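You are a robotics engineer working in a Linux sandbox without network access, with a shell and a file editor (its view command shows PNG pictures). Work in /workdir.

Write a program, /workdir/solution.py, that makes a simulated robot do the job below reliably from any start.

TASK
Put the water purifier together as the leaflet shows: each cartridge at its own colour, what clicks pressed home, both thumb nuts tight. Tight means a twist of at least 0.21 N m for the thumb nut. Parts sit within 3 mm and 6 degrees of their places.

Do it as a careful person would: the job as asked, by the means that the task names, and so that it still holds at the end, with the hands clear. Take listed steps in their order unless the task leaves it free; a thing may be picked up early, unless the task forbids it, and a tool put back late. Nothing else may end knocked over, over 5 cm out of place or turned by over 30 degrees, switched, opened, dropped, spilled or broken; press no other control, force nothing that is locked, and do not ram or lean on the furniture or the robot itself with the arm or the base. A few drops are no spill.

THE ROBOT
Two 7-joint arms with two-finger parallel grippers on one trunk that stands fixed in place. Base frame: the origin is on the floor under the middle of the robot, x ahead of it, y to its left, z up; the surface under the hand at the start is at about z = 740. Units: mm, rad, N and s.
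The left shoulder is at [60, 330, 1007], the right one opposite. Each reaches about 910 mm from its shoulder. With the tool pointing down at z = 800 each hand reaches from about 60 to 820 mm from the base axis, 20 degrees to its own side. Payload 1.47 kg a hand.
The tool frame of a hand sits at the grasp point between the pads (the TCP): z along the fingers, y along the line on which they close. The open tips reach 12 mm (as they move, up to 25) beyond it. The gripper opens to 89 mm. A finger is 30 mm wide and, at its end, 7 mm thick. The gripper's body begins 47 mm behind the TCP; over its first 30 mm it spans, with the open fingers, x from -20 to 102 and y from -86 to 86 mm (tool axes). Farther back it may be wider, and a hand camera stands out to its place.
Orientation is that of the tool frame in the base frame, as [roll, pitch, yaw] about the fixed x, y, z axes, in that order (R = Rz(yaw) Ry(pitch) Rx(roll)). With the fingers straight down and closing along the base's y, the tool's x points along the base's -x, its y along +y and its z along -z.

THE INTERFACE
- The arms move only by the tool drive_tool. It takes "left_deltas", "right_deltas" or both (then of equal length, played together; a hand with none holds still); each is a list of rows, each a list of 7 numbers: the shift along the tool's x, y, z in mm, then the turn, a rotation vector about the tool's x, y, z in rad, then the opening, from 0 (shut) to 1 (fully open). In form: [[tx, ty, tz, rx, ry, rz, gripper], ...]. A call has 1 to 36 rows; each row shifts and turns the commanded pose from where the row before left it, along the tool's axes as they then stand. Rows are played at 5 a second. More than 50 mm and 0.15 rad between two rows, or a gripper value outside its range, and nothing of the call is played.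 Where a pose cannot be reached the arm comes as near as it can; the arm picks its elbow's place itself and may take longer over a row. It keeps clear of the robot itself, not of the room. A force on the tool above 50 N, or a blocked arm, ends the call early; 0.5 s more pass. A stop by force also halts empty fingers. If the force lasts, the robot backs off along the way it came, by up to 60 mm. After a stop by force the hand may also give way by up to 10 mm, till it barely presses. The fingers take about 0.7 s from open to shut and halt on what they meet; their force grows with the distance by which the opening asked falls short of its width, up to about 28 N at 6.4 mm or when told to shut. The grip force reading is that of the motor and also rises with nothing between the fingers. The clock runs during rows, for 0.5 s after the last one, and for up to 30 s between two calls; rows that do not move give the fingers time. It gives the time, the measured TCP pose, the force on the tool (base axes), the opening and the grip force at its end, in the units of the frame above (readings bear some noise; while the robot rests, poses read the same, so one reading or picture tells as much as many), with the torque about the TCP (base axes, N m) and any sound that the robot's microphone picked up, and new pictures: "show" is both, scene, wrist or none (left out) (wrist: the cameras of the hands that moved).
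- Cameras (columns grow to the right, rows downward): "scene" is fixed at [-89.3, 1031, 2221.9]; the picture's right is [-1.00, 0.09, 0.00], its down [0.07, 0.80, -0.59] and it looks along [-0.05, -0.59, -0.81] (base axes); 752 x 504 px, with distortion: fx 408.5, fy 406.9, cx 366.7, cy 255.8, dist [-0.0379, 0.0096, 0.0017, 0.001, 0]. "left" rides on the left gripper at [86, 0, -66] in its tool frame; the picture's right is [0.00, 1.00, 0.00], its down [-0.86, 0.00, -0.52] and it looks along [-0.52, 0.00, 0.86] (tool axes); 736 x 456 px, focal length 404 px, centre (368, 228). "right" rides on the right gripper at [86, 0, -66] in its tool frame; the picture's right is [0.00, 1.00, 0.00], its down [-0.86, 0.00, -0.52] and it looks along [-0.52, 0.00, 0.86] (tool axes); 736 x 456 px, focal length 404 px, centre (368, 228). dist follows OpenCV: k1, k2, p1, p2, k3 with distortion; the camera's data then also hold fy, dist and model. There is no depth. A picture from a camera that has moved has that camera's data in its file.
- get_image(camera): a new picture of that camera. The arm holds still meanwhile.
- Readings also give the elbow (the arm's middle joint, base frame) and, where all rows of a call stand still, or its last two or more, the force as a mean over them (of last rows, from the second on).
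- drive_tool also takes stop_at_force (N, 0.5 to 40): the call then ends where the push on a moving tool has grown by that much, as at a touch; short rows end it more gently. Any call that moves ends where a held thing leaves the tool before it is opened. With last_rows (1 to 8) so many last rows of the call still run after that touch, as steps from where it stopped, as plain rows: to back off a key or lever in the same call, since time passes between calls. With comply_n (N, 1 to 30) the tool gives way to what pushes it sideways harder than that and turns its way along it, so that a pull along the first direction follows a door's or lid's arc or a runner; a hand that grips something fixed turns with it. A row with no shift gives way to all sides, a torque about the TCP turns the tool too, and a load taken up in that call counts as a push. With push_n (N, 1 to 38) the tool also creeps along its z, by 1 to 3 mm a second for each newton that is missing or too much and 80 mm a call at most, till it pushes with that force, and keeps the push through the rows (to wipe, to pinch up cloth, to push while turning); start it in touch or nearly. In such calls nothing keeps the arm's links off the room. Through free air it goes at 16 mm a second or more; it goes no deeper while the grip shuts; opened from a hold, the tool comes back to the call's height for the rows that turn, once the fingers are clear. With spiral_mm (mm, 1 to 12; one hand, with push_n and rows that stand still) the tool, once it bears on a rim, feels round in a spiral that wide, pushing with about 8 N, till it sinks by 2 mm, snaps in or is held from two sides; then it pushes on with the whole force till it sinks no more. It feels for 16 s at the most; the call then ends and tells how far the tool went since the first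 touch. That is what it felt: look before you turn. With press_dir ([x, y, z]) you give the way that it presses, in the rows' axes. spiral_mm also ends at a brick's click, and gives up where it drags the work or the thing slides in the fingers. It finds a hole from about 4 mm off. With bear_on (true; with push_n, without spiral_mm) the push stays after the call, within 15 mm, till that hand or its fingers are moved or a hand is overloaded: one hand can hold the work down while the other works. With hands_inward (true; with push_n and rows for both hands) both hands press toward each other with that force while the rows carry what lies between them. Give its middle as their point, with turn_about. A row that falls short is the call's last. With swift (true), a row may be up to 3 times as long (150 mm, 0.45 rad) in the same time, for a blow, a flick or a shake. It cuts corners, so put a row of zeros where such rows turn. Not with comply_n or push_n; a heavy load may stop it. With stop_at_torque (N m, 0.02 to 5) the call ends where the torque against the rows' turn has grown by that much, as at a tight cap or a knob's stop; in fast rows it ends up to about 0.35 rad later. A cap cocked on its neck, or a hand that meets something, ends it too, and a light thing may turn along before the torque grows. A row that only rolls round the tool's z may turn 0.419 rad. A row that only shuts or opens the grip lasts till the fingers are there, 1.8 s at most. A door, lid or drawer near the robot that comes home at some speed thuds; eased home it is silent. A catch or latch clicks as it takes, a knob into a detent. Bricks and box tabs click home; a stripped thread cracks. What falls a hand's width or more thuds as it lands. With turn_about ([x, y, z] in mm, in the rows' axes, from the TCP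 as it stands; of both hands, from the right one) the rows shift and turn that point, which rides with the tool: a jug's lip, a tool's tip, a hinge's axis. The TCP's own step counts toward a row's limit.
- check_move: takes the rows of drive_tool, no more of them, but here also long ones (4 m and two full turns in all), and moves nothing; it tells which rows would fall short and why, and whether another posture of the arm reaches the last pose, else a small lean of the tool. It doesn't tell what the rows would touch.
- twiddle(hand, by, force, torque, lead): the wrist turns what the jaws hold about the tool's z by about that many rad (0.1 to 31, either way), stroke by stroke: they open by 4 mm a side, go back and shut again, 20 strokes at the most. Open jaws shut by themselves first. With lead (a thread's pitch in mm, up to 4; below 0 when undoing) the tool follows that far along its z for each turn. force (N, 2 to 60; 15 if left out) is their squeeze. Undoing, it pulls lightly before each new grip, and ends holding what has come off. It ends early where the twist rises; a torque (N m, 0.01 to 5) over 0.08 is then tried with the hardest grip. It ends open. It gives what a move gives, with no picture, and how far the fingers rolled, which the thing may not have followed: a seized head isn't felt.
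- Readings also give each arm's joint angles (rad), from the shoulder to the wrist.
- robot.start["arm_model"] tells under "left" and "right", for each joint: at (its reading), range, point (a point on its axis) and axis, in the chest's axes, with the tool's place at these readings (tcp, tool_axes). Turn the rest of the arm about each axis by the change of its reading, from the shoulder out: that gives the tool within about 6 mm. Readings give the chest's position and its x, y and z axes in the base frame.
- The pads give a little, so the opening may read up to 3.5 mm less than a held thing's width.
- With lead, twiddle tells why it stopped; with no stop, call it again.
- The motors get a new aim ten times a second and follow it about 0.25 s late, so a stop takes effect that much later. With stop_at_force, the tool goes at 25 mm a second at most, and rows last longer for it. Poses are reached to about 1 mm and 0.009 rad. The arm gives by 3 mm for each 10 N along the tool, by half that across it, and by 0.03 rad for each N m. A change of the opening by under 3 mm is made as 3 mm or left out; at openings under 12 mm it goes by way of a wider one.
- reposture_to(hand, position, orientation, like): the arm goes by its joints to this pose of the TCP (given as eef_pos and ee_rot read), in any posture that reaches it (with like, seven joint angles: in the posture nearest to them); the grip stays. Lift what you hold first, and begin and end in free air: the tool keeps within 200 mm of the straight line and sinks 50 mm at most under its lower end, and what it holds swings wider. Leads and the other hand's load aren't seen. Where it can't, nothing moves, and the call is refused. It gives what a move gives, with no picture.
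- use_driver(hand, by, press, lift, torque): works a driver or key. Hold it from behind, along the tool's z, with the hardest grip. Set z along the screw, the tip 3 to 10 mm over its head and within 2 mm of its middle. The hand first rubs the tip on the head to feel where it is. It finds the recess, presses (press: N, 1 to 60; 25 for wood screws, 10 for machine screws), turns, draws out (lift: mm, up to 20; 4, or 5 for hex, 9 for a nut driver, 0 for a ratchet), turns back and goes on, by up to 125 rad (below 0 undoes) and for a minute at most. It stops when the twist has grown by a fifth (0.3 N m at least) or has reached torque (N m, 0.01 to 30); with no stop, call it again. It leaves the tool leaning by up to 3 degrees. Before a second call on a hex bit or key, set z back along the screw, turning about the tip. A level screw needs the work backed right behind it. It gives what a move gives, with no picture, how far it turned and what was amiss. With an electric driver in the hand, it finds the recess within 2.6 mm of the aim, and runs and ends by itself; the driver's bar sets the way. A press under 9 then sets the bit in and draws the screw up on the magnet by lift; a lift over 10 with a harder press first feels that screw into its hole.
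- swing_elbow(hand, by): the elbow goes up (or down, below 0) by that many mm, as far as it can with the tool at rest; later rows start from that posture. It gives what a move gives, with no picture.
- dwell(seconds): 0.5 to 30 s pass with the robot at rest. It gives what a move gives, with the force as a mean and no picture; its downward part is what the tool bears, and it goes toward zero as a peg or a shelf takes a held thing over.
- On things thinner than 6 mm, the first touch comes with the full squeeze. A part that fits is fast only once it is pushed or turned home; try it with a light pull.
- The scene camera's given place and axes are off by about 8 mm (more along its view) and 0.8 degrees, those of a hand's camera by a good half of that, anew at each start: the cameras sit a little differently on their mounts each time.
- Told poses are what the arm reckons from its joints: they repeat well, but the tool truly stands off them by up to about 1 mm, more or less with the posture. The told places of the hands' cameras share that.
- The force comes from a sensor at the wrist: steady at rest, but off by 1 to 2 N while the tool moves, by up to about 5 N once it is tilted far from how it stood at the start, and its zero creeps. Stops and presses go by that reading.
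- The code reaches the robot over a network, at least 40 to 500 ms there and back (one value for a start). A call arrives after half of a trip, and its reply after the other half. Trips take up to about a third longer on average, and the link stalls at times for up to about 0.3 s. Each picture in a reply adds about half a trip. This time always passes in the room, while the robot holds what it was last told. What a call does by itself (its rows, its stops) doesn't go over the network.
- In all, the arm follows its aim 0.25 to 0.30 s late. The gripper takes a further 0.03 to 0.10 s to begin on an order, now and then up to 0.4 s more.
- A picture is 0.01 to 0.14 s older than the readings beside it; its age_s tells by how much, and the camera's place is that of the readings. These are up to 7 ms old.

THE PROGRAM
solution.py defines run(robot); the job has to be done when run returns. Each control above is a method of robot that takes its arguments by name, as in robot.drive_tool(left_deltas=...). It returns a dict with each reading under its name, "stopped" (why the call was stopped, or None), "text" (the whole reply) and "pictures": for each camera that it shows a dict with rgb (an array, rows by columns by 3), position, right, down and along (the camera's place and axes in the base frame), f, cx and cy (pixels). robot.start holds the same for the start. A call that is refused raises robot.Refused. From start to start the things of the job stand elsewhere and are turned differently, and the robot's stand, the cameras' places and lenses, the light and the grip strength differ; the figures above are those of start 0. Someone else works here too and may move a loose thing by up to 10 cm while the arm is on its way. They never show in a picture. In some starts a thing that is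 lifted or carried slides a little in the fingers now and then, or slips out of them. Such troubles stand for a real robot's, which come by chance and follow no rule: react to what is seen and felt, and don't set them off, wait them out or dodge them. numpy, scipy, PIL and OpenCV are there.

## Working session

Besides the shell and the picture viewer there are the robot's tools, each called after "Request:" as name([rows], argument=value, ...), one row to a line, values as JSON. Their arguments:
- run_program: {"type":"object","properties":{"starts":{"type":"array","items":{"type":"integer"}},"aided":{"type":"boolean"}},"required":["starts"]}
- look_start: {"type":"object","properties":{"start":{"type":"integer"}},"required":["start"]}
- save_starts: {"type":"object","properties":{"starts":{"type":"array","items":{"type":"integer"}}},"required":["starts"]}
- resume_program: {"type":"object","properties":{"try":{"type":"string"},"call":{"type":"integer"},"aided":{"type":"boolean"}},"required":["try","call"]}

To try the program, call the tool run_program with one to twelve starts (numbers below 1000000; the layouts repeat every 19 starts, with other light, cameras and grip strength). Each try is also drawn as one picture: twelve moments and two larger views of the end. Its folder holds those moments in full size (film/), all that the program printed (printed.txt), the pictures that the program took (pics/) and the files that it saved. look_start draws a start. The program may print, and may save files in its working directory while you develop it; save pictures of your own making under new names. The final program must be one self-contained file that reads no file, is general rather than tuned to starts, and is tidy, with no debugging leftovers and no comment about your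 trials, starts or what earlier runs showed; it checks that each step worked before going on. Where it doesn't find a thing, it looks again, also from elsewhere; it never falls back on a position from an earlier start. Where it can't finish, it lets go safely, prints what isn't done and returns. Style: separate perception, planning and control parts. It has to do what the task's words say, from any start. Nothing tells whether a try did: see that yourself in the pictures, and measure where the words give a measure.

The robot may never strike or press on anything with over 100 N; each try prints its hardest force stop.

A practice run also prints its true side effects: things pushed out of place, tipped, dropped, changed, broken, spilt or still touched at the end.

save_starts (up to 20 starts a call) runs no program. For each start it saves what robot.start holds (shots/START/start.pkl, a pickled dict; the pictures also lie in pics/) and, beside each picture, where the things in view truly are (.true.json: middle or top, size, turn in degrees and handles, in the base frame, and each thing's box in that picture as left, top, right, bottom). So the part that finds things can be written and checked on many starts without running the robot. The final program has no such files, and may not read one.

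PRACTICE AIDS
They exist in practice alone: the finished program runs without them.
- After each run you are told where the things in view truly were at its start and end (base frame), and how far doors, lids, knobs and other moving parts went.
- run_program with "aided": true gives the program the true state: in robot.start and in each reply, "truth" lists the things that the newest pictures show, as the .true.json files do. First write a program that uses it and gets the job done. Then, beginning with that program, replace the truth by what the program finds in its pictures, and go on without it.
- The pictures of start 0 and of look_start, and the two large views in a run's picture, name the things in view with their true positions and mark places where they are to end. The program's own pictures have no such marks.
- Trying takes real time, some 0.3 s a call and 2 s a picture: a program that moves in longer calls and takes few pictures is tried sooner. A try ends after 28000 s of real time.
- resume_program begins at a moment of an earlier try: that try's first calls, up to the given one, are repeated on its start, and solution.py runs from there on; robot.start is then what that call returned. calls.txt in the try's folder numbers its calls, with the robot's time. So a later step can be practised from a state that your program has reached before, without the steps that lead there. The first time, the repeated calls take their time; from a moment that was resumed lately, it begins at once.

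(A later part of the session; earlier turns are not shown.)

View /workdir/runs/002_start1/pics/000_right.png

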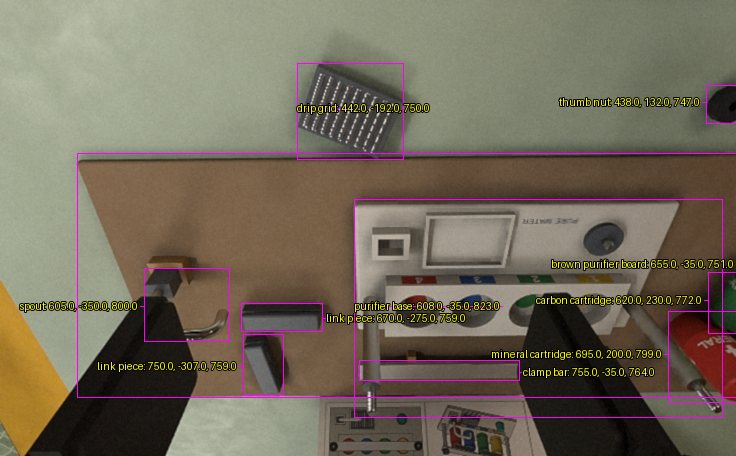

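View /workdir/runs/002_start1/pics/000_left.png

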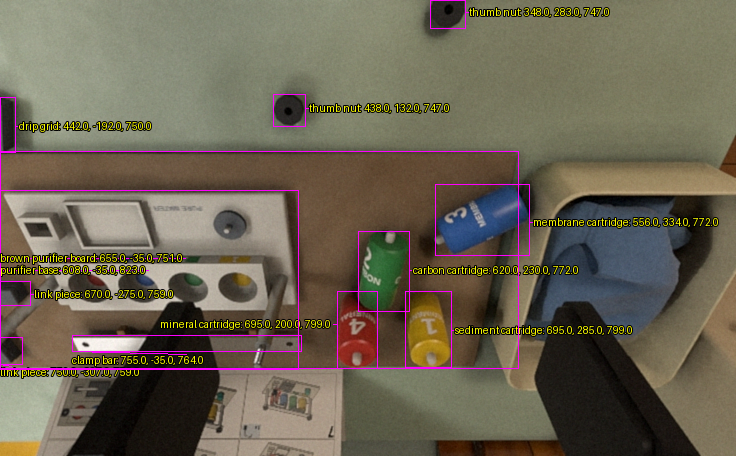

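```bash
cd /workdir; cat > tab.py <<'E'
import json,pickle,collections
rows=collections.defaultdict(list)
for s in range(19):
    T={}
    for c in ['scene','right','left']:
        for t in json.load(open(f'shots/{s}/pics/000_{c}.true.json'))['things']:
            T[(t['name'],tuple(t['centre']))]=t
    for (n,c),t in T.items():
        rows[n].append((s,c,t.get('size'),t.get('yaw'),t.get('tilt'),t.get('foot_top_z'),{k:v for k,v in t.items() if k not in('name','centre','size','yaw','tilt','foot_top_z','box','corners','own_corners')}))
for n,r in rows.items():
    print(n)
    for x in r: print('  ',*x)
for s in range(19):
    d=pickle.load(open(f'shots/{s}/start.pkl','rb'))
    print(s,d['left_eef_pos'],d['right_eef_pos'],d['chest position'],d['chest axes'][0],d['pictures']['scene']['position'],d['pictures']['left']['f'],d['pictures']['right']['f'],d['pictures']['left']['rgb'].shape, d['arm_model']['left']['point'][0])
E
python3 tab.py
```

```text
clamp bar
   0 (755.0, -85.0, 764.0) [308.0, 26.0, 6.0] -90.0 0 [761.0, 767.0] {}
   1 (755.0, -35.0, 764.0) [308.0, 26.0, 6.0] -90.0 0 [761.0, 767.0] {}
   2 (755.0, -85.0, 764.0) [308.0, 26.0, 6.0] -90.0 0 [761.0, 767.0] {}
   3 (755.0, -35.0, 764.0) [308.0, 26.0, 6.0] -90.0 0 [761.0, 767.0] {}
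   4 (805.0, -35.0, 764.0) [308.0, 26.0, 6.0] -90.0 0 [761.0, 767.0] {}
   5 (755.0, -85.0, 764.0) [308.0, 26.0, 6.0] -90.0 0 [761.0, 767.0] {}
   6 (755.0, 65.0, 764.0) [308.0, 26.0, 6.0] -90.0 0 [761.0, 767.0] {}
   7 (755.0, -85.0, 764.0) [308.0, 26.0, 6.0] -90.0 0 [761.0, 767.0] {}
   8 (805.0, 15.0, 764.0) [308.0, 26.0, 6.0] -90.0 0 [761.0, 767.0] {}
   9 (755.0, 15.0, 764.0) [308.0, 26.0, 6.0] -90.0 0 [761.0, 767.0] {}
   10 (755.0, 15.0, 764.0) [308.0, 26.0, 6.0] -90.0 0 [761.0, 767.0] {}
   11 (755.0, -35.0, 764.0) [308.0, 26.0, 6.0] -90.0 0 [761.0, 767.0] {}
   12 (755.0, 15.0, 764.0) [308.0, 26.0, 6.0] -90.0 0 [761.0, 767.0] {}
   13 (755.0, 115.0, 764.0) [308.0, 26.0, 6.0] -90.0 0 [761.0, 767.0] {}
   14 (805.0, 15.0, 764.0) [308.0, 26.0, 6.0] -90.0 0 [761.0, 767.0] {}
   15 (805.0, 115.0, 764.0) [308.0, 26.0, 6.0] -90.0 0 [761.0, 767.0] {}
   16 (755.0, 15.0, 764.0) [308.0, 26.0, 6.0] -90.0 0 [761.0, 767.0] {}
   17 (755.0, -85.0, 764.0) [308.0, 26.0, 6.0] -90.0 0 [761.0, 767.0] {}
   18 (755.0, 15.0, 764.0) [308.0, 26.0, 6.0] -90.0 0 [761.0, 767.0] {}
drip grid
   0 (452.0, -231.0, 756.0) [75.0, 53.0, 21.0] 46.0 7 [740.0, 771.0] {}
   1 (442.0, -192.0, 750.0) [75.0, 53.0, 21.0] 67.0 0 [740.0, 761.0] {}
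   2 (488.0, -404.0, 759.0) [75.0, 53.0, 21.0] 120.0 0 [749.0, 770.0] {}
   3 (469.0, -345.0, 757.0) [75.0, 53.0, 21.0] 76.0 11 [740.0, 774.0] {}
   4 (554.0, -383.0, 759.0) [75.0, 53.0, 21.0] 66.0 0 [749.0, 770.0] {}
   5 (501.0, -379.0, 759.0) [75.0, 53.0, 21.0] -131.0 0 [749.0, 770.0] {}
   6 (524.0, -266.0, 759.0) [75.0, 53.0, 21.0] 117.0 0 [749.0, 770.0] {}
   7 (493.0, -328.0, 759.0) [75.0, 53.0, 21.0] -141.0 0 [749.0, 770.0] {}
   8 (549.0, -269.0, 759.0) [75.0, 53.0, 21.0] -139.0 0 [749.0, 770.0] {}
   9 (493.0, -313.0, 759.0) [75.0, 53.0, 21.0] 20.0 0 [749.0, 770.0] {}
   10 (502.0, -246.0, 759.0) [75.0, 53.0, 21.0] 153.0 0 [749.0, 770.0] {}
   11 (507.0, -383.0, 759.0) [75.0, 53.0, 21.0] -37.0 0 [749.0, 770.0] {}
   12 (494.0, -275.0, 759.0) [75.0, 53.0, 21.0] 135.0 0 [749.0, 770.0] {}
   13 (415.0, -66.0, 750.0) [75.0, 53.0, 21.0] -77.0 0 [740.0, 761.0] {}
   14 (511.0, -182.0, 756.0) [75.0, 53.0, 21.0] -47.0 8 [740.0, 773.0] {}
   15 (499.0, -90.0, 755.0) [75.0, 53.0, 21.0] 170.0 7 [740.0, 771.0] {}
   16 (535.0, -297.0, 759.0) [75.0, 53.0, 21.0] 147.0 0 [749.0, 770.0] {}
   17 (467.0, -301.0, 757.0) [75.0, 53.0, 21.0] 118.0 9 [740.0, 774.0] {}
   18 (369.0, -229.0, 750.0) [75.0, 53.0, 21.0] 129.0 0 [740.0, 761.0] {}
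sediment cartridge
   0 (695.0, 235.0, 799.0) [46.0, 46.0, 101.0] -90.0 0 [749.0, 850.0] {}
   1 (695.0, 285.0, 799.0) [46.0, 46.0, 101.0] -90.0 0 [749.0, 850.0] {}
   2 (682.0, 258.0, 772.0) [46.0, 46.0, 101.0] 25.0 90 [748.0, 796.0] {}
   3 (656.0, 343.0, 772.0) [46.0, 46.0, 101.0] -115.0 90 [748.0, 796.0] {}
   4 (719.0, 304.0, 772.0) [46.0, 46.0, 101.0] -117.0 90 [745.0, 799.0] {}
   5 (695.0, 235.0, 799.0) [46.0, 46.0, 101.0] -90.0 0 [749.0, 850.0] {}
   6 (695.0, 385.0, 799.0) [46.0, 46.0, 101.0] -90.0 0 [749.0, 850.0] {}
   7 (695.0, 235.0, 799.0) [46.0, 46.0, 101.0] -90.0 0 [749.0, 850.0] {}
   8 (742.0, 375.0, 772.0) [46.0, 46.0, 101.0] 89.0 90 [745.0, 799.0] {}
   9 (695.0, 335.0, 799.0) [46.0, 46.0, 101.0] -90.0 0 [749.0, 850.0] {}
   10 (695.0, 335.0, 799.0) [46.0, 46.0, 101.0] -90.0 0 [749.0, 850.0] {}
   11 (695.0, 285.0, 799.0) [46.0, 46.0, 101.0] -90.0 0 [749.0, 850.0] {}
   12 (695.0, 335.0, 799.0) [46.0, 46.0, 101.0] -90.0 0 [749.0, 850.0] {}
   13 (697.0, 489.0, 772.0) [46.0, 46.0, 101.0] -82.0 90 [748.0, 796.0] {}
   14 (735.0, 402.0, 772.0) [46.0, 46.0, 101.0] 62.0 90 [741.0, 803.0] {}
   15 (710.0, 445.0, 772.0) [46.0, 46.0, 101.0] 72.0 90 [746.0, 798.0] {}
   16 (691.0, 365.0, 772.0) [46.0, 46.0, 101.0] -10.0 90 [747.0, 798.0] {}
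   17 (667.0, 260.0, 772.0) [46.0, 46.0, 101.0] -141.0 90 [745.0, 799.0] {}
   18 (694.0, 359.0, 772.0) [46.0, 46.0, 101.0] -101.0 90 [748.0, 796.0] {}
carbon cartridge
   0 (604.0, 193.0, 772.0) [46.0, 46.0, 101.0] 149.0 90 [748.0, 796.0] {}
   1 (620.0, 230.0, 772.0) [46.0, 46.0, 101.0] 80.0 90 [743.0, 801.0] {}
   2 (558.0, 152.0, 772.0) [46.0, 46.0, 101.0] 14.0 90 [748.0, 796.0] {}
   3 (642.0, 206.0, 772.0) [46.0, 46.0, 101.0] -19.0 90 [741.0, 803.0] {}
   4 (622.0, 205.0, 772.0) [46.0, 46.0, 101.0] 23.0 90 [743.0, 801.0] {}
   5 (602.0, 134.0, 772.0) [46.0, 46.0, 101.0] -14.0 90 [740.0, 805.0] {}
   6 (605.0, 300.0, 799.0) [46.0, 46.0, 101.0] -90.0 0 [749.0, 850.0] {}
   7 (553.0, 172.0, 772.0) [46.0, 46.0, 101.0] -49.0 90 [744.0, 800.0] {}
   8 (685.0, 263.0, 772.0) [46.0, 46.0, 101.0] -1.0 90 [747.0, 797.0] {}
   9 (605.0, 250.0, 799.0) [46.0, 46.0, 101.0] -90.0 0 [749.0, 850.0] {}
   10 (612.0, 296.0, 772.0) [46.0, 46.0, 101.0] -109.0 90 [746.0, 798.0] {}
   11 (628.0, 193.0, 772.0) [46.0, 46.0, 101.0] 163.0 90 [749.0, 795.0] {}
   12 (582.0, 221.0, 772.0) [46.0, 46.0, 101.0] 57.0 90 [747.0, 797.0] {}
   13 (595.0, 377.0, 772.0) [46.0, 46.0, 101.0] 54.0 90 [742.0, 802.0] {}
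   14 (618.0, 307.0, 772.0) [46.0, 46.0, 101.0] 30.0 90 [746.0, 798.0] {}
   15 (650.0, 347.0, 772.0) [46.0, 46.0, 101.0] 23.0 90 [745.0, 800.0] {}
   16 (605.0, 250.0, 799.0) [46.0, 46.0, 101.0] -90.0 0 [749.0, 850.0] {}
   17 (572.0, 154.0, 772.0) [46.0, 46.0, 101.0] 38.0 90 [749.0, 795.0] {}
   18 (605.0, 250.0, 799.0) [46.0, 46.0, 101.0] -90.0 0 [749.0, 850.0] {}
membrane cartridge
   0 (579.0, 293.0, 772.0) [46.0, 46.0, 101.0] 129.0 90 [748.0, 796.0] {}
   1 (556.0, 334.0, 772.0) [46.0, 46.0, 101.0] 31.0 90 [746.0, 798.0] {}
   2 (546.0, 268.0, 772.0) [46.0, 46.0, 101.0] -70.0 90 [744.0, 800.0] {}
   3 (565.0, 335.0, 772.0) [46.0, 46.0, 101.0] -60.0 90 [749.0, 795.0] {}
   4 (655.0, 285.0, 799.0) [46.0, 46.0, 101.0] -90.0 0 [749.0, 850.0] {}
   5 (587.0, 266.0, 772.0) [46.0, 46.0, 101.0] -15.0 90 [749.0, 796.0] {}
   6 (605.0, 385.0, 799.0) [46.0, 46.0, 101.0] -90.0 0 [749.0, 850.0] {}
   7 (603.0, 306.0, 772.0) [46.0, 46.0, 101.0] 85.0 90 [744.0, 800.0] {}
   8 (569.0, 338.0, 772.0) [46.0, 46.0, 101.0] 14.0 90 [746.0, 798.0] {}
   9 (593.0, 366.0, 772.0) [46.0, 46.0, 101.0] -5.0 90 [741.0, 803.0] {}
   10 (618.0, 390.0, 772.0) [46.0, 46.0, 101.0] -149.0 90 [743.0, 801.0] {}
   11 (547.0, 284.0, 772.0) [46.0, 46.0, 101.0] 86.0 90 [745.0, 799.0] {}
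   12 (619.0, 347.0, 772.0) [46.0, 46.0, 101.0] 94.0 90 [743.0, 801.0] {}
   13 (606.0, 483.0, 772.0) [46.0, 46.0, 101.0] 41.0 90 [743.0, 801.0] {}
   14 (627.0, 399.0, 772.0) [46.0, 46.0, 101.0] -84.0 90 [746.0, 798.0] {}
   15 (593.0, 484.0, 772.0) [46.0, 46.0, 101.0] -97.0 90 [744.0, 800.0] {}
   16 (630.0, 371.0, 772.0) [46.0, 46.0, 101.0] -36.0 90 [742.0, 802.0] {}
   17 (605.0, 235.0, 799.0) [46.0, 46.0, 101.0] -90.0 0 [749.0, 850.0] {}
   18 (572.0, 364.0, 772.0) [46.0, 46.0, 101.0] -79.0 90 [744.0, 800.0] {}
mineral cartridge
   0 (681.0, 161.0, 772.0) [46.0, 46.0, 101.0] 18.0 90 [746.0, 798.0] {}
   1 (695.0, 200.0, 799.0) [46.0, 46.0, 101.0] -90.0 0 [749.0, 850.0] {}
   2 (636.0, 141.0, 772.0) [46.0, 46.0, 101.0] -92.0 90 [747.0, 797.0] {}
   3 (695.0, 200.0, 799.0) [46.0, 46.0, 101.0] -90.0 0 [749.0, 850.0] {}
   4 (693.0, 212.0, 772.0) [46.0, 46.0, 101.0] 40.0 90 [745.0, 799.0] {}
   5 (691.0, 174.0, 772.0) [46.0, 46.0, 101.0] 49.0 90 [740.0, 804.0] {}
   6 (694.0, 273.0, 772.0) [46.0, 46.0, 101.0] -27.0 90 [745.0, 799.0] {}
   7 (631.0, 232.0, 772.0) [46.0, 46.0, 101.0] 34.0 90 [740.0, 804.0] {}
   8 (745.0, 250.0, 799.0) [46.0, 46.0, 101.0] -90.0 0 [749.0, 850.0] {}
   9 (695.0, 250.0, 799.0) [46.0, 46.0, 101.0] -90.0 0 [749.0, 850.0] {}
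   10 (648.0, 215.0, 772.0) [46.0, 46.0, 101.0] -130.0 90 [743.0, 801.0] {}
   11 (695.0, 200.0, 799.0) [46.0, 46.0, 101.0] -90.0 0 [749.0, 850.0] {}
   12 (685.0, 224.0, 772.0) [46.0, 46.0, 101.0] -19.0 90 [741.0, 803.0] {}
   13 (676.0, 339.0, 772.0) [46.0, 46.0, 101.0] 129.0 90 [746.0, 798.0] {}
   14 (755.0, 232.0, 772.0) [46.0, 46.0, 101.0] -1.0 90 [740.0, 804.0] {}
   15 (745.0, 350.0, 799.0) [46.0, 46.0, 101.0] -90.0 0 [749.0, 850.0] {}
   16 (668.0, 222.0, 772.0) [46.0, 46.0, 101.0] -67.0 90 [749.0, 795.0] {}
   17 (655.0, 164.0, 772.0) [46.0, 46.0, 101.0] -154.0 90 [740.0, 805.0] {}
   18 (687.0, 282.0, 772.0) [46.0, 46.0, 101.0] 142.0 90 [748.0, 796.0] {}
link piece
   0 (730.0, -325.0, 759.0) [86.0, 24.0, 20.0] -90.0 0 [749.0, 769.0] {}
   0 (738.0, -448.0, 759.0) [86.0, 24.0, 20.0] -69.0 0 [749.0, 769.0] {}
   1 (750.0, -307.0, 759.0) [86.0, 24.0, 20.0] -173.0 0 [749.0, 769.0] {}
   1 (670.0, -275.0, 759.0) [86.0, 24.0, 20.0] -90.0 0 [749.0, 769.0] {}
   2 (647.0, -426.0, 759.0) [86.0, 24.0, 20.0] 102.0 0 [749.0, 769.0] {}
   2 (742.0, -358.0, 759.0) [86.0, 24.0, 20.0] -111.0 0 [749.0, 769.0] {}
   3 (694.0, -405.0, 759.0) [86.0, 24.0, 20.0] -11.0 0 [749.0, 769.0] {}
   3 (721.0, -286.0, 759.0) [86.0, 24.0, 20.0] 93.0 0 [749.0, 769.0] {}
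   4 (747.0, -271.0, 759.0) [86.0, 24.0, 20.0] 76.0 0 [749.0, 769.0] {}
   4 (863.0, -352.0, 759.0) [86.0, 24.0, 20.0] 147.0 0 [749.0, 769.0] {}
   5 (736.0, -357.0, 759.0) [86.0, 24.0, 20.0] -15.0 0 [749.0, 769.0] {}
   5 (772.0, -421.0, 759.0) [86.0, 24.0, 20.0] -177.0 0 [749.0, 769.0] {}
   6 (772.0, -308.0, 759.0) [86.0, 24.0, 20.0] 146.0 0 [749.0, 769.0] {}
   6 (712.0, -210.0, 759.0) [86.0, 24.0, 20.0] -12.0 0 [749.0, 769.0] {}
   7 (730.0, -325.0, 759.0) [86.0, 24.0, 20.0] -90.0 0 [749.0, 769.0] {}
   7 (778.0, -419.0, 759.0) [86.0, 24.0, 20.0] -26.0 0 [749.0, 769.0] {}
   8 (737.0, -405.0, 757.0) [86.0, 24.0, 20.0] -157.0 15 [740.0, 774.0] {}
   8 (723.0, -282.0, 759.0) [86.0, 24.0, 20.0] -180.0 0 [749.0, 769.0] {}
   9 (766.0, -226.0, 759.0) [86.0, 24.0, 20.0] -179.0 0 [749.0, 769.0] {}
   9 (760.0, -401.0, 757.0) [86.0, 24.0, 20.0] -17.0 19 [740.0, 775.0] {}
   10 (777.0, -236.0, 759.0) [86.0, 24.0, 20.0] -19.0 0 [749.0, 769.0] {}
   10 (670.0, -225.0, 759.0) [86.0, 24.0, 20.0] -90.0 0 [749.0, 769.0] {}
   11 (658.0, -307.0, 759.0) [86.0, 24.0, 20.0] -66.0 0 [749.0, 769.0] {}
   11 (765.0, -438.0, 759.0) [86.0, 24.0, 20.0] 84.0 0 [749.0, 769.0] {}
   12 (679.0, -363.0, 759.0) [86.0, 24.0, 20.0] -132.0 0 [749.0, 769.0] {}
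   12 (727.0, -222.0, 759.0) [86.0, 24.0, 20.0] 34.0 0 [749.0, 769.0] {}
   13 (752.0, -158.0, 759.0) [86.0, 24.0, 20.0] -146.0 0 [749.0, 769.0] {}
   13 (670.0, -125.0, 759.0) [86.0, 24.0, 20.0] -90.0 0 [749.0, 769.0] {}
   14 (746.0, -270.0, 759.0) [86.0, 24.0, 20.0] 149.0 0 [749.0, 769.0] {}
   14 (844.0, -282.0, 759.0) [86.0, 24.0, 20.0] 111.0 0 [749.0, 769.0] {}
   15 (737.0, -182.0, 759.0) [86.0, 24.0, 20.0] -118.0 0 [749.0, 769.0] {}
   15 (859.0, -191.0, 759.0) [86.0, 24.0, 20.0] -52.0 0 [749.0, 769.0] {}
   16 (766.0, -252.0, 759.0) [86.0, 24.0, 20.0] -168.0 0 [749.0, 769.0] {}
   16 (670.0, -225.0, 759.0) [86.0, 24.0, 20.0] -90.0 0 [749.0, 769.0] {}
   17 (774.0, -321.0, 759.0) [86.0, 24.0, 20.0] -62.0 0 [749.0, 769.0] {}
   17 (767.0, -429.0, 759.0) [86.0, 24.0, 20.0] 108.0 0 [749.0, 769.0] {}
   18 (722.0, -391.0, 759.0) [86.0, 24.0, 20.0] -174.0 0 [749.0, 769.0] {}
   18 (683.0, -228.0, 759.0) [86.0, 24.0, 20.0] 153.0 0 [749.0, 769.0] {}
thumb nut
   0 (529.0, 214.0, 756.0) [30.0, 30.0, 15.0] 177.0 0 [749.0, 764.0] {}
   0 (505.0, 275.0, 756.0) [30.0, 30.0, 15.0] -150.0 0 [749.0, 764.0] {}
   1 (438.0, 132.0, 747.0) [30.0, 30.0, 15.0] 175.0 0 [740.0, 755.0] {}
   1 (348.0, 283.0, 747.0) [30.0, 30.0, 15.0] -43.0 0 [740.0, 755.0] {}
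   2 (497.0, 208.0, 756.0) [30.0, 30.0, 15.0] -147.0 0 [749.0, 764.0] {}
   2 (478.0, 266.0, 752.0) [30.0, 30.0, 15.0] -106.0 44 [733.0, 771.0] {}
   3 (469.0, 157.0, 747.0) [30.0, 30.0, 15.0] 7.0 0 [740.0, 755.0] {}
   3 (344.0, 149.0, 747.0) [30.0, 30.0, 15.0] -107.0 0 [740.0, 755.0] {}
   4 (431.0, 126.0, 747.0) [30.0, 30.0, 15.0] -135.0 0 [740.0, 755.0] {}
   4 (528.0, 241.0, 753.0) [30.0, 30.0, 15.0] -47.0 43 [733.0, 772.0] {}
   5 (442.0, 191.0, 747.0) [30.0, 30.0, 15.0] 25.0 0 [740.0, 755.0] {}
   5 (525.0, 301.0, 756.0) [30.0, 30.0, 15.0] 75.0 0 [749.0, 764.0] {}
   6 (434.0, 231.0, 747.0) [30.0, 30.0, 15.0] -161.0 0 [740.0, 755.0] {}
   6 (539.0, 335.0, 756.0) [30.0, 30.0, 15.0] 46.0 0 [749.0, 764.0] {}
   7 (389.0, 163.0, 747.0) [30.0, 30.0, 15.0] -137.0 0 [740.0, 755.0] {}
   7 (363.0, 272.0, 747.0) [30.0, 30.0, 15.0] -106.0 0 [740.0, 755.0] {}
   8 (388.0, 171.0, 747.0) [30.0, 30.0, 15.0] 18.0 0 [740.0, 755.0] {}
   8 (528.0, 403.0, 753.0) [30.0, 30.0, 15.0] -121.0 42 [733.0, 772.0] {}
   9 (548.0, 220.0, 756.0) [30.0, 30.0, 15.0] -162.0 0 [749.0, 764.0] {}
   9 (401.0, 355.0, 747.0) [30.0, 30.0, 15.0] 27.0 0 [740.0, 755.0] {}
   10 (388.0, 232.0, 747.0) [30.0, 30.0, 15.0] -66.0 0 [740.0, 755.0] {}
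   10 (441.0, 366.0, 747.0) [30.0, 30.0, 15.0] 3.0 0 [740.0, 755.0] {}
   11 (400.0, 168.0, 747.0) [30.0, 30.0, 15.0] 58.0 0 [740.0, 755.0] {}
   11 (419.0, 258.0, 747.0) [30.0, 30.0, 15.0] 97.0 0 [740.0, 755.0] {}
   12 (442.0, 207.0, 747.0) [30.0, 30.0, 15.0] 51.0 0 [740.0, 755.0] {}
   12 (488.0, 319.0, 756.0) [30.0, 30.0, 15.0] -168.0 0 [749.0, 764.0] {}
   13 (530.0, 350.0, 756.0) [30.0, 30.0, 15.0] -90.0 0 [749.0, 764.0] {}
   13 (525.0, 441.0, 756.0) [30.0, 30.0, 15.0] 24.0 0 [749.0, 764.0] {}
   14 (484.0, 275.0, 747.0) [30.0, 30.0, 15.0] 157.0 0 [740.0, 755.0] {}
   14 (558.0, 403.0, 756.0) [30.0, 30.0, 15.0] 166.0 0 [749.0, 764.0] {}
   15 (547.0, 360.0, 756.0) [30.0, 30.0, 15.0] -10.0 0 [749.0, 764.0] {}
   15 (493.0, 396.0, 747.0) [30.0, 30.0, 15.0] 114.0 0 [740.0, 755.0] {}
   16 (394.0, 207.0, 747.0) [30.0, 30.0, 15.0] 5.0 0 [740.0, 755.0] {}
   16 (423.0, 262.0, 747.0) [30.0, 30.0, 15.0] -100.0 0 [740.0, 755.0] {}
   17 (476.0, 203.0, 752.0) [30.0, 30.0, 15.0] -171.0 36 [736.0, 768.0] {}
   17 (529.0, 253.0, 756.0) [30.0, 30.0, 15.0] 93.0 0 [749.0, 764.0] {}
   18 (477.0, 298.0, 752.0) [30.0, 30.0, 15.0] -170.0 39 [736.0, 769.0] {}
   18 (491.0, 393.0, 756.0) [30.0, 30.0, 15.0] -142.0 0 [749.0, 764.0] {}
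spout
   0 (605.0, -400.0, 801.0) [89.0, 18.0, 106.0] -90.0 4 [745.0, 856.0] {}
   1 (605.0, -350.0, 800.0) [89.0, 18.0, 106.0] -90.0 4 [745.0, 856.0] {}
   2 (605.0, -400.0, 801.0) [89.0, 18.0, 106.0] -90.0 4 [745.0, 856.0] {}
   3 (605.0, -350.0, 800.0) [89.0, 18.0, 106.0] -90.0 4 [745.0, 856.0] {}
   4 (655.0, -350.0, 800.0) [89.0, 18.0, 106.0] -90.0 4 [745.0, 856.0] {}
   5 (605.0, -400.0, 800.0) [89.0, 18.0, 106.0] -90.0 4 [745.0, 856.0] {}
   6 (605.0, -250.0, 800.0) [89.0, 18.0, 106.0] -90.0 4 [745.0, 856.0] {}
   7 (605.0, -400.0, 800.0) [89.0, 18.0, 106.0] -90.0 4 [745.0, 856.0] {}
   8 (655.0, -300.0, 801.0) [89.0, 18.0, 106.0] -90.0 4 [745.0, 856.0] {}
   9 (605.0, -300.0, 800.0) [89.0, 18.0, 106.0] -90.0 4 [745.0, 856.0] {}
   10 (605.0, -300.0, 801.0) [89.0, 18.0, 106.0] -90.0 4 [745.0, 856.0] {}
   11 (605.0, -350.0, 800.0) [89.0, 18.0, 106.0] -90.0 4 [745.0, 856.0] {}
   12 (605.0, -300.0, 800.0) [89.0, 18.0, 106.0] -90.0 4 [745.0, 856.0] {}
   13 (605.0, -200.0, 801.0) [89.0, 18.0, 106.0] -90.0 4 [745.0, 856.0] {}
   14 (655.0, -300.0, 800.0) [89.0, 18.0, 106.0] -90.0 4 [745.0, 856.0] {}
   15 (655.0, -200.0, 801.0) [89.0, 18.0, 106.0] -90.0 4 [745.0, 856.0] {}
   16 (605.0, -300.0, 801.0) [89.0, 18.0, 106.0] -90.0 4 [745.0, 856.0] {}
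   17 (605.0, -400.0, 800.0) [89.0, 18.0, 106.0] -90.0 4 [745.0, 856.0] {}
   18 (605.0, -300.0, 801.0) [89.0, 18.0, 106.0] -90.0 4 [745.0, 856.0] {}
flow knob
   0 (808.0, -354.0, 760.0) [32.0, 32.0, 22.0] -62.0 0 [749.0, 771.0] {}
   1 (709.0, -457.0, 756.0) [32.0, 32.0, 22.0] 180.0 21 [740.0, 772.0] {}
   2 (818.0, -357.0, 760.0) [32.0, 32.0, 22.0] 25.0 0 [749.0, 771.0] {}
   3 (803.0, -361.0, 760.0) [32.0, 32.0, 22.0] -1.0 0 [749.0, 771.0] {}
   4 (776.0, -436.0, 760.0) [32.0, 32.0, 22.0] -91.0 0 [749.0, 771.0] {}
   5 (649.0, -404.0, 760.0) [32.0, 32.0, 22.0] -149.0 0 [749.0, 771.0] {}
   6 (666.0, -316.0, 760.0) [32.0, 32.0, 22.0] -95.0 0 [749.0, 771.0] {}
   7 (706.0, -485.0, 760.0) [32.0, 32.0, 22.0] -11.0 0 [749.0, 771.0] {}
   8 (828.0, -248.0, 760.0) [32.0, 32.0, 22.0] -25.0 0 [749.0, 771.0] {}
   9 (760.0, -318.0, 760.0) [32.0, 32.0, 22.0] -127.0 0 [749.0, 771.0] {}
   10 (722.0, -364.0, 760.0) [32.0, 32.0, 22.0] 52.0 0 [749.0, 771.0] {}
   11 (660.0, -404.0, 760.0) [32.0, 32.0, 22.0] -35.0 0 [749.0, 771.0] {}
   12 (789.0, -336.0, 760.0) [32.0, 32.0, 22.0] 135.0 0 [749.0, 771.0] {}
   13 (728.0, -279.0, 760.0) [32.0, 32.0, 22.0] 74.0 0 [749.0, 771.0] {}
   14 (768.0, -388.0, 760.0) [32.0, 32.0, 22.0] 68.0 0 [749.0, 771.0] {}
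   15 (738.0, -281.0, 760.0) [32.0, 32.0, 22.0] 101.0 0 [749.0, 771.0] {}
   16 (802.0, -332.0, 760.0) [32.0, 32.0, 22.0] -14.0 0 [749.0, 771.0] {}
   17 (680.0, -332.0, 760.0) [32.0, 32.0, 22.0] -5.0 0 [749.0, 771.0] {}
   18 (762.0, -318.0, 760.0) [32.0, 32.0, 22.0] -33.0 0 [749.0, 771.0] {}
blue shorts
   0 (620.0, 441.0, 777.0) None None None None {'top_z': 859.0, 'lies_open': 0.18, 'neck': [695.0, 462.0, 745.0]}
   2 (620.0, 441.0, 777.0) None None None None {'top_z': 859.0, 'lies_open': 0.18, 'neck': [695.0, 462.0, 745.0]}
   4 (670.0, 491.0, 777.0) None None None None {'top_z': 859.0, 'lies_open': 0.18, 'neck': [745.0, 512.0, 745.0]}
   7 (620.0, 441.0, 777.0) None None None None {'top_z': 859.0, 'lies_open': 0.18, 'neck': [695.0, 462.0, 745.0]}
   8 (670.0, 541.0, 777.0) None None None None {'top_z': 859.0, 'lies_open': 0.18, 'neck': [745.0, 562.0, 745.0]}
   15 (670.0, 641.0, 777.0) None None None None {'top_z': 859.0, 'lies_open': 0.18, 'neck': [745.0, 662.0, 745.0]}
   17 (619.0, 442.0, 777.0) None None None None {'top_z': 859.0, 'lies_open': 0.18, 'neck': [695.0, 462.0, 745.0]}
   18 (620.0, 541.0, 777.0) None None None None {'top_z': 859.0, 'lies_open': 0.18, 'neck': [695.0, 562.0, 745.0]}
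purifier base
   0 (608.0, -85.0, 823.0) [310.0, 163.0, 148.0] -90.0 0 [749.0, 896.0] {}
   1 (608.0, -35.0, 823.0) [310.0, 163.0, 148.0] -90.0 0 [749.0, 896.0] {}
   2 (608.0, -85.0, 823.0) [310.0, 163.0, 148.0] -90.0 0 [749.0, 896.0] {}
   3 (608.0, -35.0, 823.0) [310.0, 163.0, 148.0] -90.0 0 [749.0, 896.0] {}
   4 (658.0, -35.0, 823.0) [310.0, 163.0, 148.0] -90.0 0 [749.0, 896.0] {}
   5 (608.0, -85.0, 823.0) [310.0, 163.0, 148.0] -90.0 0 [749.0, 896.0] {}
   6 (609.0, 65.0, 823.0) [310.0, 163.0, 148.0] -90.0 0 [749.0, 896.0] {}
   7 (608.0, -85.0, 823.0) [310.0, 163.0, 148.0] -90.0 0 [749.0, 896.0] {}
   8 (659.0, 15.0, 823.0) [310.0, 163.0, 148.0] -90.0 0 [749.0, 896.0] {}
   9 (609.0, 15.0, 823.0) [310.0, 163.0, 148.0] -90.0 0 [749.0, 896.0] {}
   10 (609.0, 15.0, 823.0) [310.0, 163.0, 148.0] -90.0 0 [749.0, 896.0] {}
   11 (609.0, -35.0, 823.0) [310.0, 163.0, 148.0] -90.0 0 [749.0, 896.0] {}
   12 (609.0, 15.0, 823.0) [310.0, 163.0, 148.0] -90.0 0 [749.0, 896.0] {}
   13 (609.0, 115.0, 823.0) [310.0, 163.0, 148.0] -90.0 0 [749.0, 896.0] {}
   14 (659.0, 15.0, 823.0) [310.0, 163.0, 148.0] -90.0 0 [749.0, 896.0] {}
   15 (659.0, 115.0, 823.0) [310.0, 163.0, 148.0] -90.0 0 [749.0, 896.0] {}
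   16 (609.0, 15.0, 823.0) [310.0, 163.0, 148.0] -90.0 0 [749.0, 896.0] {}
   17 (609.0, -85.0, 823.0) [310.0, 163.0, 148.0] -90.0 0 [749.0, 896.0] {}
   18 (609.0, 15.0, 823.0) [310.0, 163.0, 148.0] -90.0 0 [749.0, 896.0] {}
washing basket
   0 (640.0, 448.0, 780.0) [290.0, 216.0, 80.0] 0.0 0 [740.0, 820.0] {}
   7 (640.0, 448.0, 780.0) [290.0, 216.0, 80.0] 0.0 0 [740.0, 820.0] {}
   8 (690.0, 548.0, 780.0) [290.0, 216.0, 80.0] 0.0 0 [740.0, 820.0] {}
   17 (640.0, 448.0, 780.0) [290.0, 216.0, 80.0] 0.0 0 [740.0, 820.0] {}
   18 (640.0, 548.0, 780.0) [290.0, 216.0, 80.0] 0.0 0 [740.0, 820.0] {}
brown purifier board
   1 (655.0, -35.0, 751.0) [820.0, 340.0, 23.0] -90.0 0 [740.0, 763.0] {}
   2 (655.0, -85.0, 751.0) [820.0, 340.0, 23.0] -90.0 0 [740.0, 763.0] {}
   4 (705.0, -35.0, 751.0) [820.0, 340.0, 23.0] -90.0 0 [740.0, 763.0] {}
   5 (655.0, -85.0, 751.0) [820.0, 340.0, 23.0] -90.0 0 [740.0, 763.0] {}
   6 (655.0, 65.0, 751.0) [820.0, 340.0, 23.0] -90.0 0 [740.0, 763.0] {}
   7 (655.0, -85.0, 751.0) [820.0, 340.0, 23.0] -90.0 0 [740.0, 763.0] {}
   9 (655.0, 15.0, 751.0) [820.0, 340.0, 23.0] -90.0 0 [740.0, 763.0] {}
   10 (655.0, 15.0, 751.0) [820.0, 340.0, 23.0] -90.0 0 [740.0, 763.0] {}
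   11 (655.0, -35.0, 751.0) [820.0, 340.0, 23.0] -90.0 0 [740.0, 763.0] {}
   12 (655.0, 15.0, 751.0) [820.0, 340.0, 23.0] -90.0 0 [740.0, 763.0] {}
   13 (655.0, 115.0, 751.0) [820.0, 340.0, 23.0] -90.0 0 [740.0, 763.0] {}
   14 (705.0, 15.0, 751.0) [820.0, 340.0, 23.0] -90.0 0 [740.0, 763.0] {}
   15 (705.0, 115.0, 751.0) [820.0, 340.0, 23.0] -90.0 0 [740.0, 763.0] {}
   16 (655.0, 15.0, 751.0) [820.0, 340.0, 23.0] -90.0 0 [740.0, 763.0] {}
   18 (655.0, 15.0, 751.0) [820.0, 340.0, 23.0] -90.0 0 [740.0, 763.0] {}
rice bin lever
   4 (725.0, 715.0, 836.0) None None None None {'handles': [[718.0, 715.0, 842.0]], 'moves': 'slides', 'axis': [0.0, 0.0, -1.0], 'now': -0.0, 'shut_open': [0.0, 40.0]}
purifier leaflet
   16 (932.0, -3.0, 873.0) [420.0, 193.0, 265.0] -90.0 0 [740.0, 1005.0] {}
0 [416.9, 200.5, 1050.4] [361.3, -150.6, 1098.8] [-0.1, 0.1, 1007.0] [1.0, -0.0004, 0.0] [ -89.3 1031.  2221.9] 403.6 403.6 (456, 736, 3) [60.0, 330.0, 0.0]
1 [411.6, 211.8, 1096.1] [426.3, -181.3, 1031.8] [-0.0, -0.1, 1007.0] [1.0, -0.0004, 0.0] [-422.  1879.5 1704. ] 403.6 403.6 (456, 736, 3) [60.0, 330.0, 0.0]
2 [449.4, 111.4, 1008.2] [426.2, -180.5, 1012.6] [-0.0, -0.0, 1007.1] [1.0, -0.0004, 0.0] [  83.9 1542.  1294.4] 403.6 403.6 (456, 736, 3) [60.0, 330.0, 0.0]
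3 [367.3, 134.9, 1094.2] [341.4, -615.1, 1041.1] [-0.2, 0.1, 1007.1] [1.0, -0.0004, 0.0] [-1.9000e+00  8.9350e+02  2.2507e+03] 403.6 403.6 (456, 736, 3) [60.0, 330.0, 0.0]
4 [345.9, 610.9, 1032.5] [443.8, -132.6, 1026.1] [0.0, -0.0, 1007.2] [1.0, -0.0004, 0.0] [  53.2 1148.7 2284.1] 403.6 403.6 (456, 736, 3) [60.0, 330.0, 0.0]
5 [358.6, 157.2, 1100.8] [432.2, -166.0, 1053.4] [0.1, -0.0, 1007.0] [1.0, -0.0004, 0.0] [-251.3 1369.3 1885.7] 403.6 403.6 (456, 736, 3) [60.0, 330.0, 0.0]
6 [413.9, 207.1, 1084.5] [448.2, -114.1, 1005.2] [0.2, -0.3, 1006.9] [1.0, -0.0004, 0.0] [-182.5 1061.3 2285.4] 403.6 403.6 (456, 736, 3) [60.0, 330.0, 0.0]
7 [432.8, 164.0, 1016.3] [558.2, -309.4, 1023.9] [0.1, -0.1, 1007.0] [1.0, -0.0004, 0.0] [ -80.3 1349.5 1831.3] 403.6 403.6 (456, 736, 3) [60.0, 330.0, 0.0]
8 [450.6, 286.2, 1040.2] [374.8, -577.6, 1093.9] [-0.0, 0.1, 1006.9] [1.0, -0.0004, 0.0] [  32.8 1554.3 1277.3] 403.6 403.6 (456, 736, 3) [60.0, 330.0, 0.0]
9 [384.3, 257.9, 1071.5] [442.3, -136.2, 1057.2] [-0.2, -0.0, 1007.1] [1.0, 0.0, 0.0] [  -6.  1064.5 2219. ] 403.6 403.6 (456, 736, 3) [60.0, 330.0, 0.0]
10 [397.9, 235.3, 1064.6] [450.9, -103.5, 1051.3] [-0.0, 0.0, 1007.1] [1.0, 0.0, 0.0] [  55.8 1186.7 2126. ] 403.6 403.6 (456, 736, 3) [60.0, 330.0, 0.0]
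11 [423.3, 186.3, 1073.3] [442.2, -136.6, 993.9] [0.1, -0.1, 1007.0] [1.0, 0.0, 0.0] [ -179.4 -1752.5  2120.5] 403.6 403.6 (456, 736, 3) [60.0, 330.0, 0.0]
12 [429.3, 172.8, 1072.1] [459.2, -657.2, 1088.3] [-0.1, 0.1, 1007.0] [1.0, -0.0004, 0.0] [  85.8  768.5 2304.8] 403.6 403.6 (456, 736, 3) [60.0, 330.0, 0.0]
13 [390.3, 249.8, 1073.2] [461.6, -30.4, 1037.7] [0.1, -0.1, 1006.8] [1.0, -0.0004, 0.0] [-168.  1336.4 2136.6] 403.6 403.6 (456, 736, 3) [60.0, 330.0, 0.0]
14 [386.4, 255.2, 1100.9] [445.1, -125.8, 1020.1] [0.0, -0.2, 1007.0] [1.0, -0.0004, 0.0] [ -67.1 1404.6 1920. ] 403.6 403.6 (456, 736, 3) [60.0, 330.0, 0.0]
15 [469.4, 408.4, 1086.7] [502.7, -93.5, 1036.6] [-0.1, 0.1, 1006.8] [1.0, -0.0004, 0.0] [-1259.3  1531.5  2150.8] 403.6 403.6 (456, 736, 3) [60.0, 330.0, 0.0]
16 [393.9, 243.1, 1103.2] [604.4, -240.8, 992.9] [0.1, -0.0, 1007.1] [1.0, -0.0004, 0.0] [  43.7 1248.2 2085. ] 403.6 403.6 (456, 736, 3) [60.0, 330.0, 0.0]
17 [417.7, 199.0, 1043.1] [345.4, -610.9, 1100.8] [0.0, 0.0, 1006.8] [1.0, 0.0, 0.0] [-224.7  901.  2268.6] 403.6 403.6 (456, 736, 3) [60.0, 330.0, 0.0]
18 [327.7, 627.9, 1036.9] [451.4, -102.8, 1031.2] [0.1, -0.1, 1006.8] [1.0, -0.0004, 0.0] [-247.2 1236.2 2264.9] 403.6 403.6 (456, 736, 3) [60.0, 330.0, 0.0]
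```

```bash
cd /workdir; mkdir -p v; cat > mont.py <<'E'
import cv2,numpy as np,sys
def mont(files,cols,out,scale=1.0,labels=None):
    ims=[cv2.imread(f) if isinstance(f,str) else f for f in files]
    ims=[cv2.resize(i,None,fx=scale,fy=scale,interpolation=cv2.INTER_AREA if scale<1 else cv2.INTER_CUBIC) for i in ims]
    h=max(i.shape[0] for i in ims);w=max(i.shape[1] for i in ims)
    rows=(len(ims)+cols-1)//cols
    M=np.zeros((rows*h,cols*w,3),np.uint8)
    for k,i in enumerate(ims):
        r,c=divmod(k,cols);M[r*h:r*h+i.shape[0],c*w:c*w+i.shape[1]]=i
        if labels: cv2.putText(M,str(labels[k]),(c*w+4,r*h+16),0,0.55,(0,255,255),1,cv2.LINE_AA)
    cv2.imwrite(out,M)
if __name__=='__main__':
    mont(sys.argv[4:],int(sys.argv[2]),sys.argv[1],float(sys.argv[3]),[f.split('/')[-1] for f in sys.argv[4:]])
E
python3 -c "
from mont import *
for k in range(5):
    S=list(range(4*k,min(19,4*k+4)))
    mont([f'shots/{s}/pics/000_{c}.png' for s in S for c in ('right','left')],2,f'v/st{k}.png',1.0,[s for s in S for c in 'ab'])
"
```

```text
(no output)
```

View /workdir/v/st0.png

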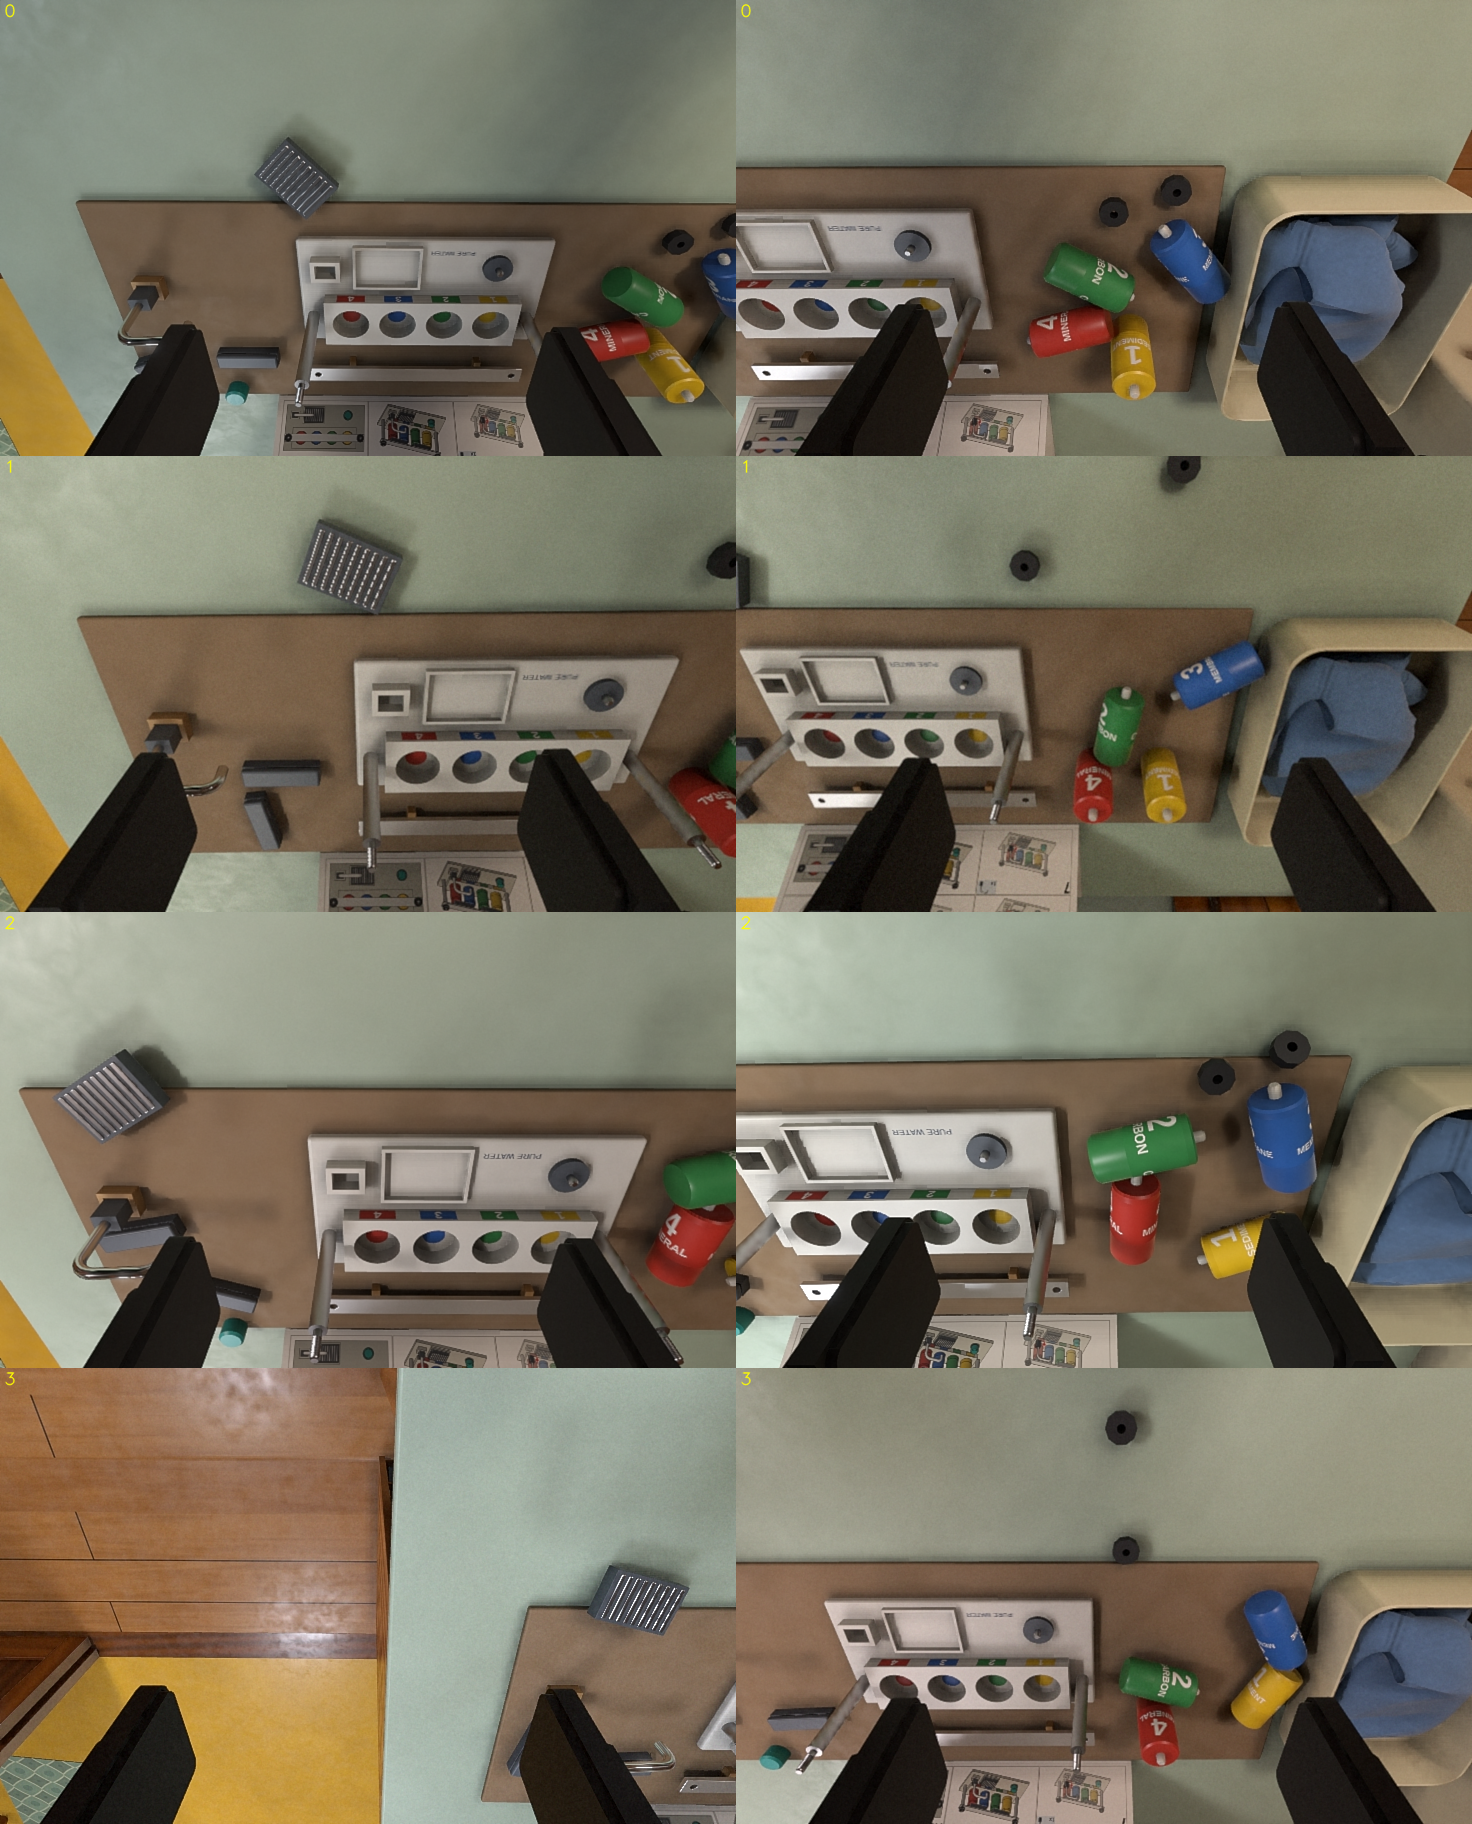

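```bash
cd /workdir; cat > devlib.py <<'E'
import numpy as np, time
from scipy.spatial.transform import Rotation as Rot, Slerp
def rpy(a): return Rot.from_euler('xyz',a).as_matrix()
def Rz(a): return Rot.from_rotvec([0,0,a]).as_matrix()
def Ry(a): return Rot.from_rotvec([0,a,0]).as_matrix()
def Rx(a): return Rot.from_rotvec([a,0,0]).as_matrix()
DOWN=np.diag([-1.,1,-1])
D=np.radians
def ori(yaw=0,pitch=0): 
    "pitch>0: fingers lean forward (away from the camera side)"
    return Rz(D(yaw))@Ry(-D(pitch))@DOWN
class Arm:
    def __init__(s,robot,side):
        s.r=robot;s.side=side;s.last=robot.start;s.g=min(1,robot.start[side+'_gripper_width']/89)
        s.sync()
    def sync(s):
        s.p,s.R=s.pose()
    def pose(s):
        return np.array(s.last[s.side+'_eef_pos'],float),rpy(s.last[s.side+'_ee_rot'])
    def rows(s,p0,R0,p,R,g,step=45,astep=0.14):
        rv=Rot.from_matrix(R0.T@R).as_rotvec()
        n=int(max(1,np.ceil(np.linalg.norm(p-p0)/step),np.ceil(np.linalg.norm(rv)/astep)))
        out=[];Rk=R0
        for k in range(n):
            out.append([*map(float,Rk.T@(p-p0)/n),*map(float,rv/n),float(g)])
            Rk=Rk@Rot.from_rotvec(rv/n).as_matrix()
        return out
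    def go(s,p=None,R=None,g=None,step=45,astep=0.14,still=0,**kw):
        p=s.p if p is None else np.array(p,float);R=s.R if R is None else R
        if g is not None: s.g=g
        rows=s.rows(s.p,s.R,p,R,s.g,step,astep)+[[0,0,0,0,0,0,s.g]]*still
        for i in range(0,len(rows),36):
            k=dict(kw)
            if i+36<len(rows): k.pop('show',None)
            s.last=s.r.drive_tool(**{s.side+'_deltas':rows[i:i+36]},**k)
            if s.last['stopped']: break
        s.p,s.R=p,R
        pm,Rm=s.pose()
        print(s.side,'go',np.round(p,1),'err',np.round(pm-p,1),np.round(Rot.from_matrix(Rm@R.T).as_rotvec(),3),'F',s.last[s.side+'_contact_force'],'w',s.last[s.side+'_gripper_width'],s.last['stopped'],'t',s.last['t'])
        if s.last['stopped']: print(s.last['text']); s.sync()
        return s.last
    def cam_at(s,c,R,**kw):
        return s.go(np.array(c)-R@np.array([86,0,-66.]),R,**kw)
    def look(s,target,dist,R,**kw):
        a=R@np.array([-.518,0,.855])
        return s.cam_at(np.array(target)-a*dist,R,show='wrist',**kw)
def truth(d,name):
    return [t for t in d['truth'] if t['name']==name]
E
cat > solution.py <<'E'
import sys; sys.path.insert(0,'/workdir')
from devlib import *
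def run(robot):
    print([m for m in dir(robot) if not m.startswith('_')])
    print(robot.start.get('truth'))
    L=Arm(robot,'left');R=Arm(robot,'right')
    L.go([400,400,1050])
    R.go([500,-100,1050])
    o=ori(0,25)
    r=R.look([930,-100,880],400,o)
    print(r['text']); print({k:v for k,v in r.items() if k not in('pictures','text','truth')})
    for y in (-230,-100,30):
        for (x,z) in ((960,950),(900,830)):
            R.look([x,y,z],230,o)
    print(robot.check_move(right_deltas=[[0,0,600,0,0,0,1]]))
E

```

```text
(no output)
```

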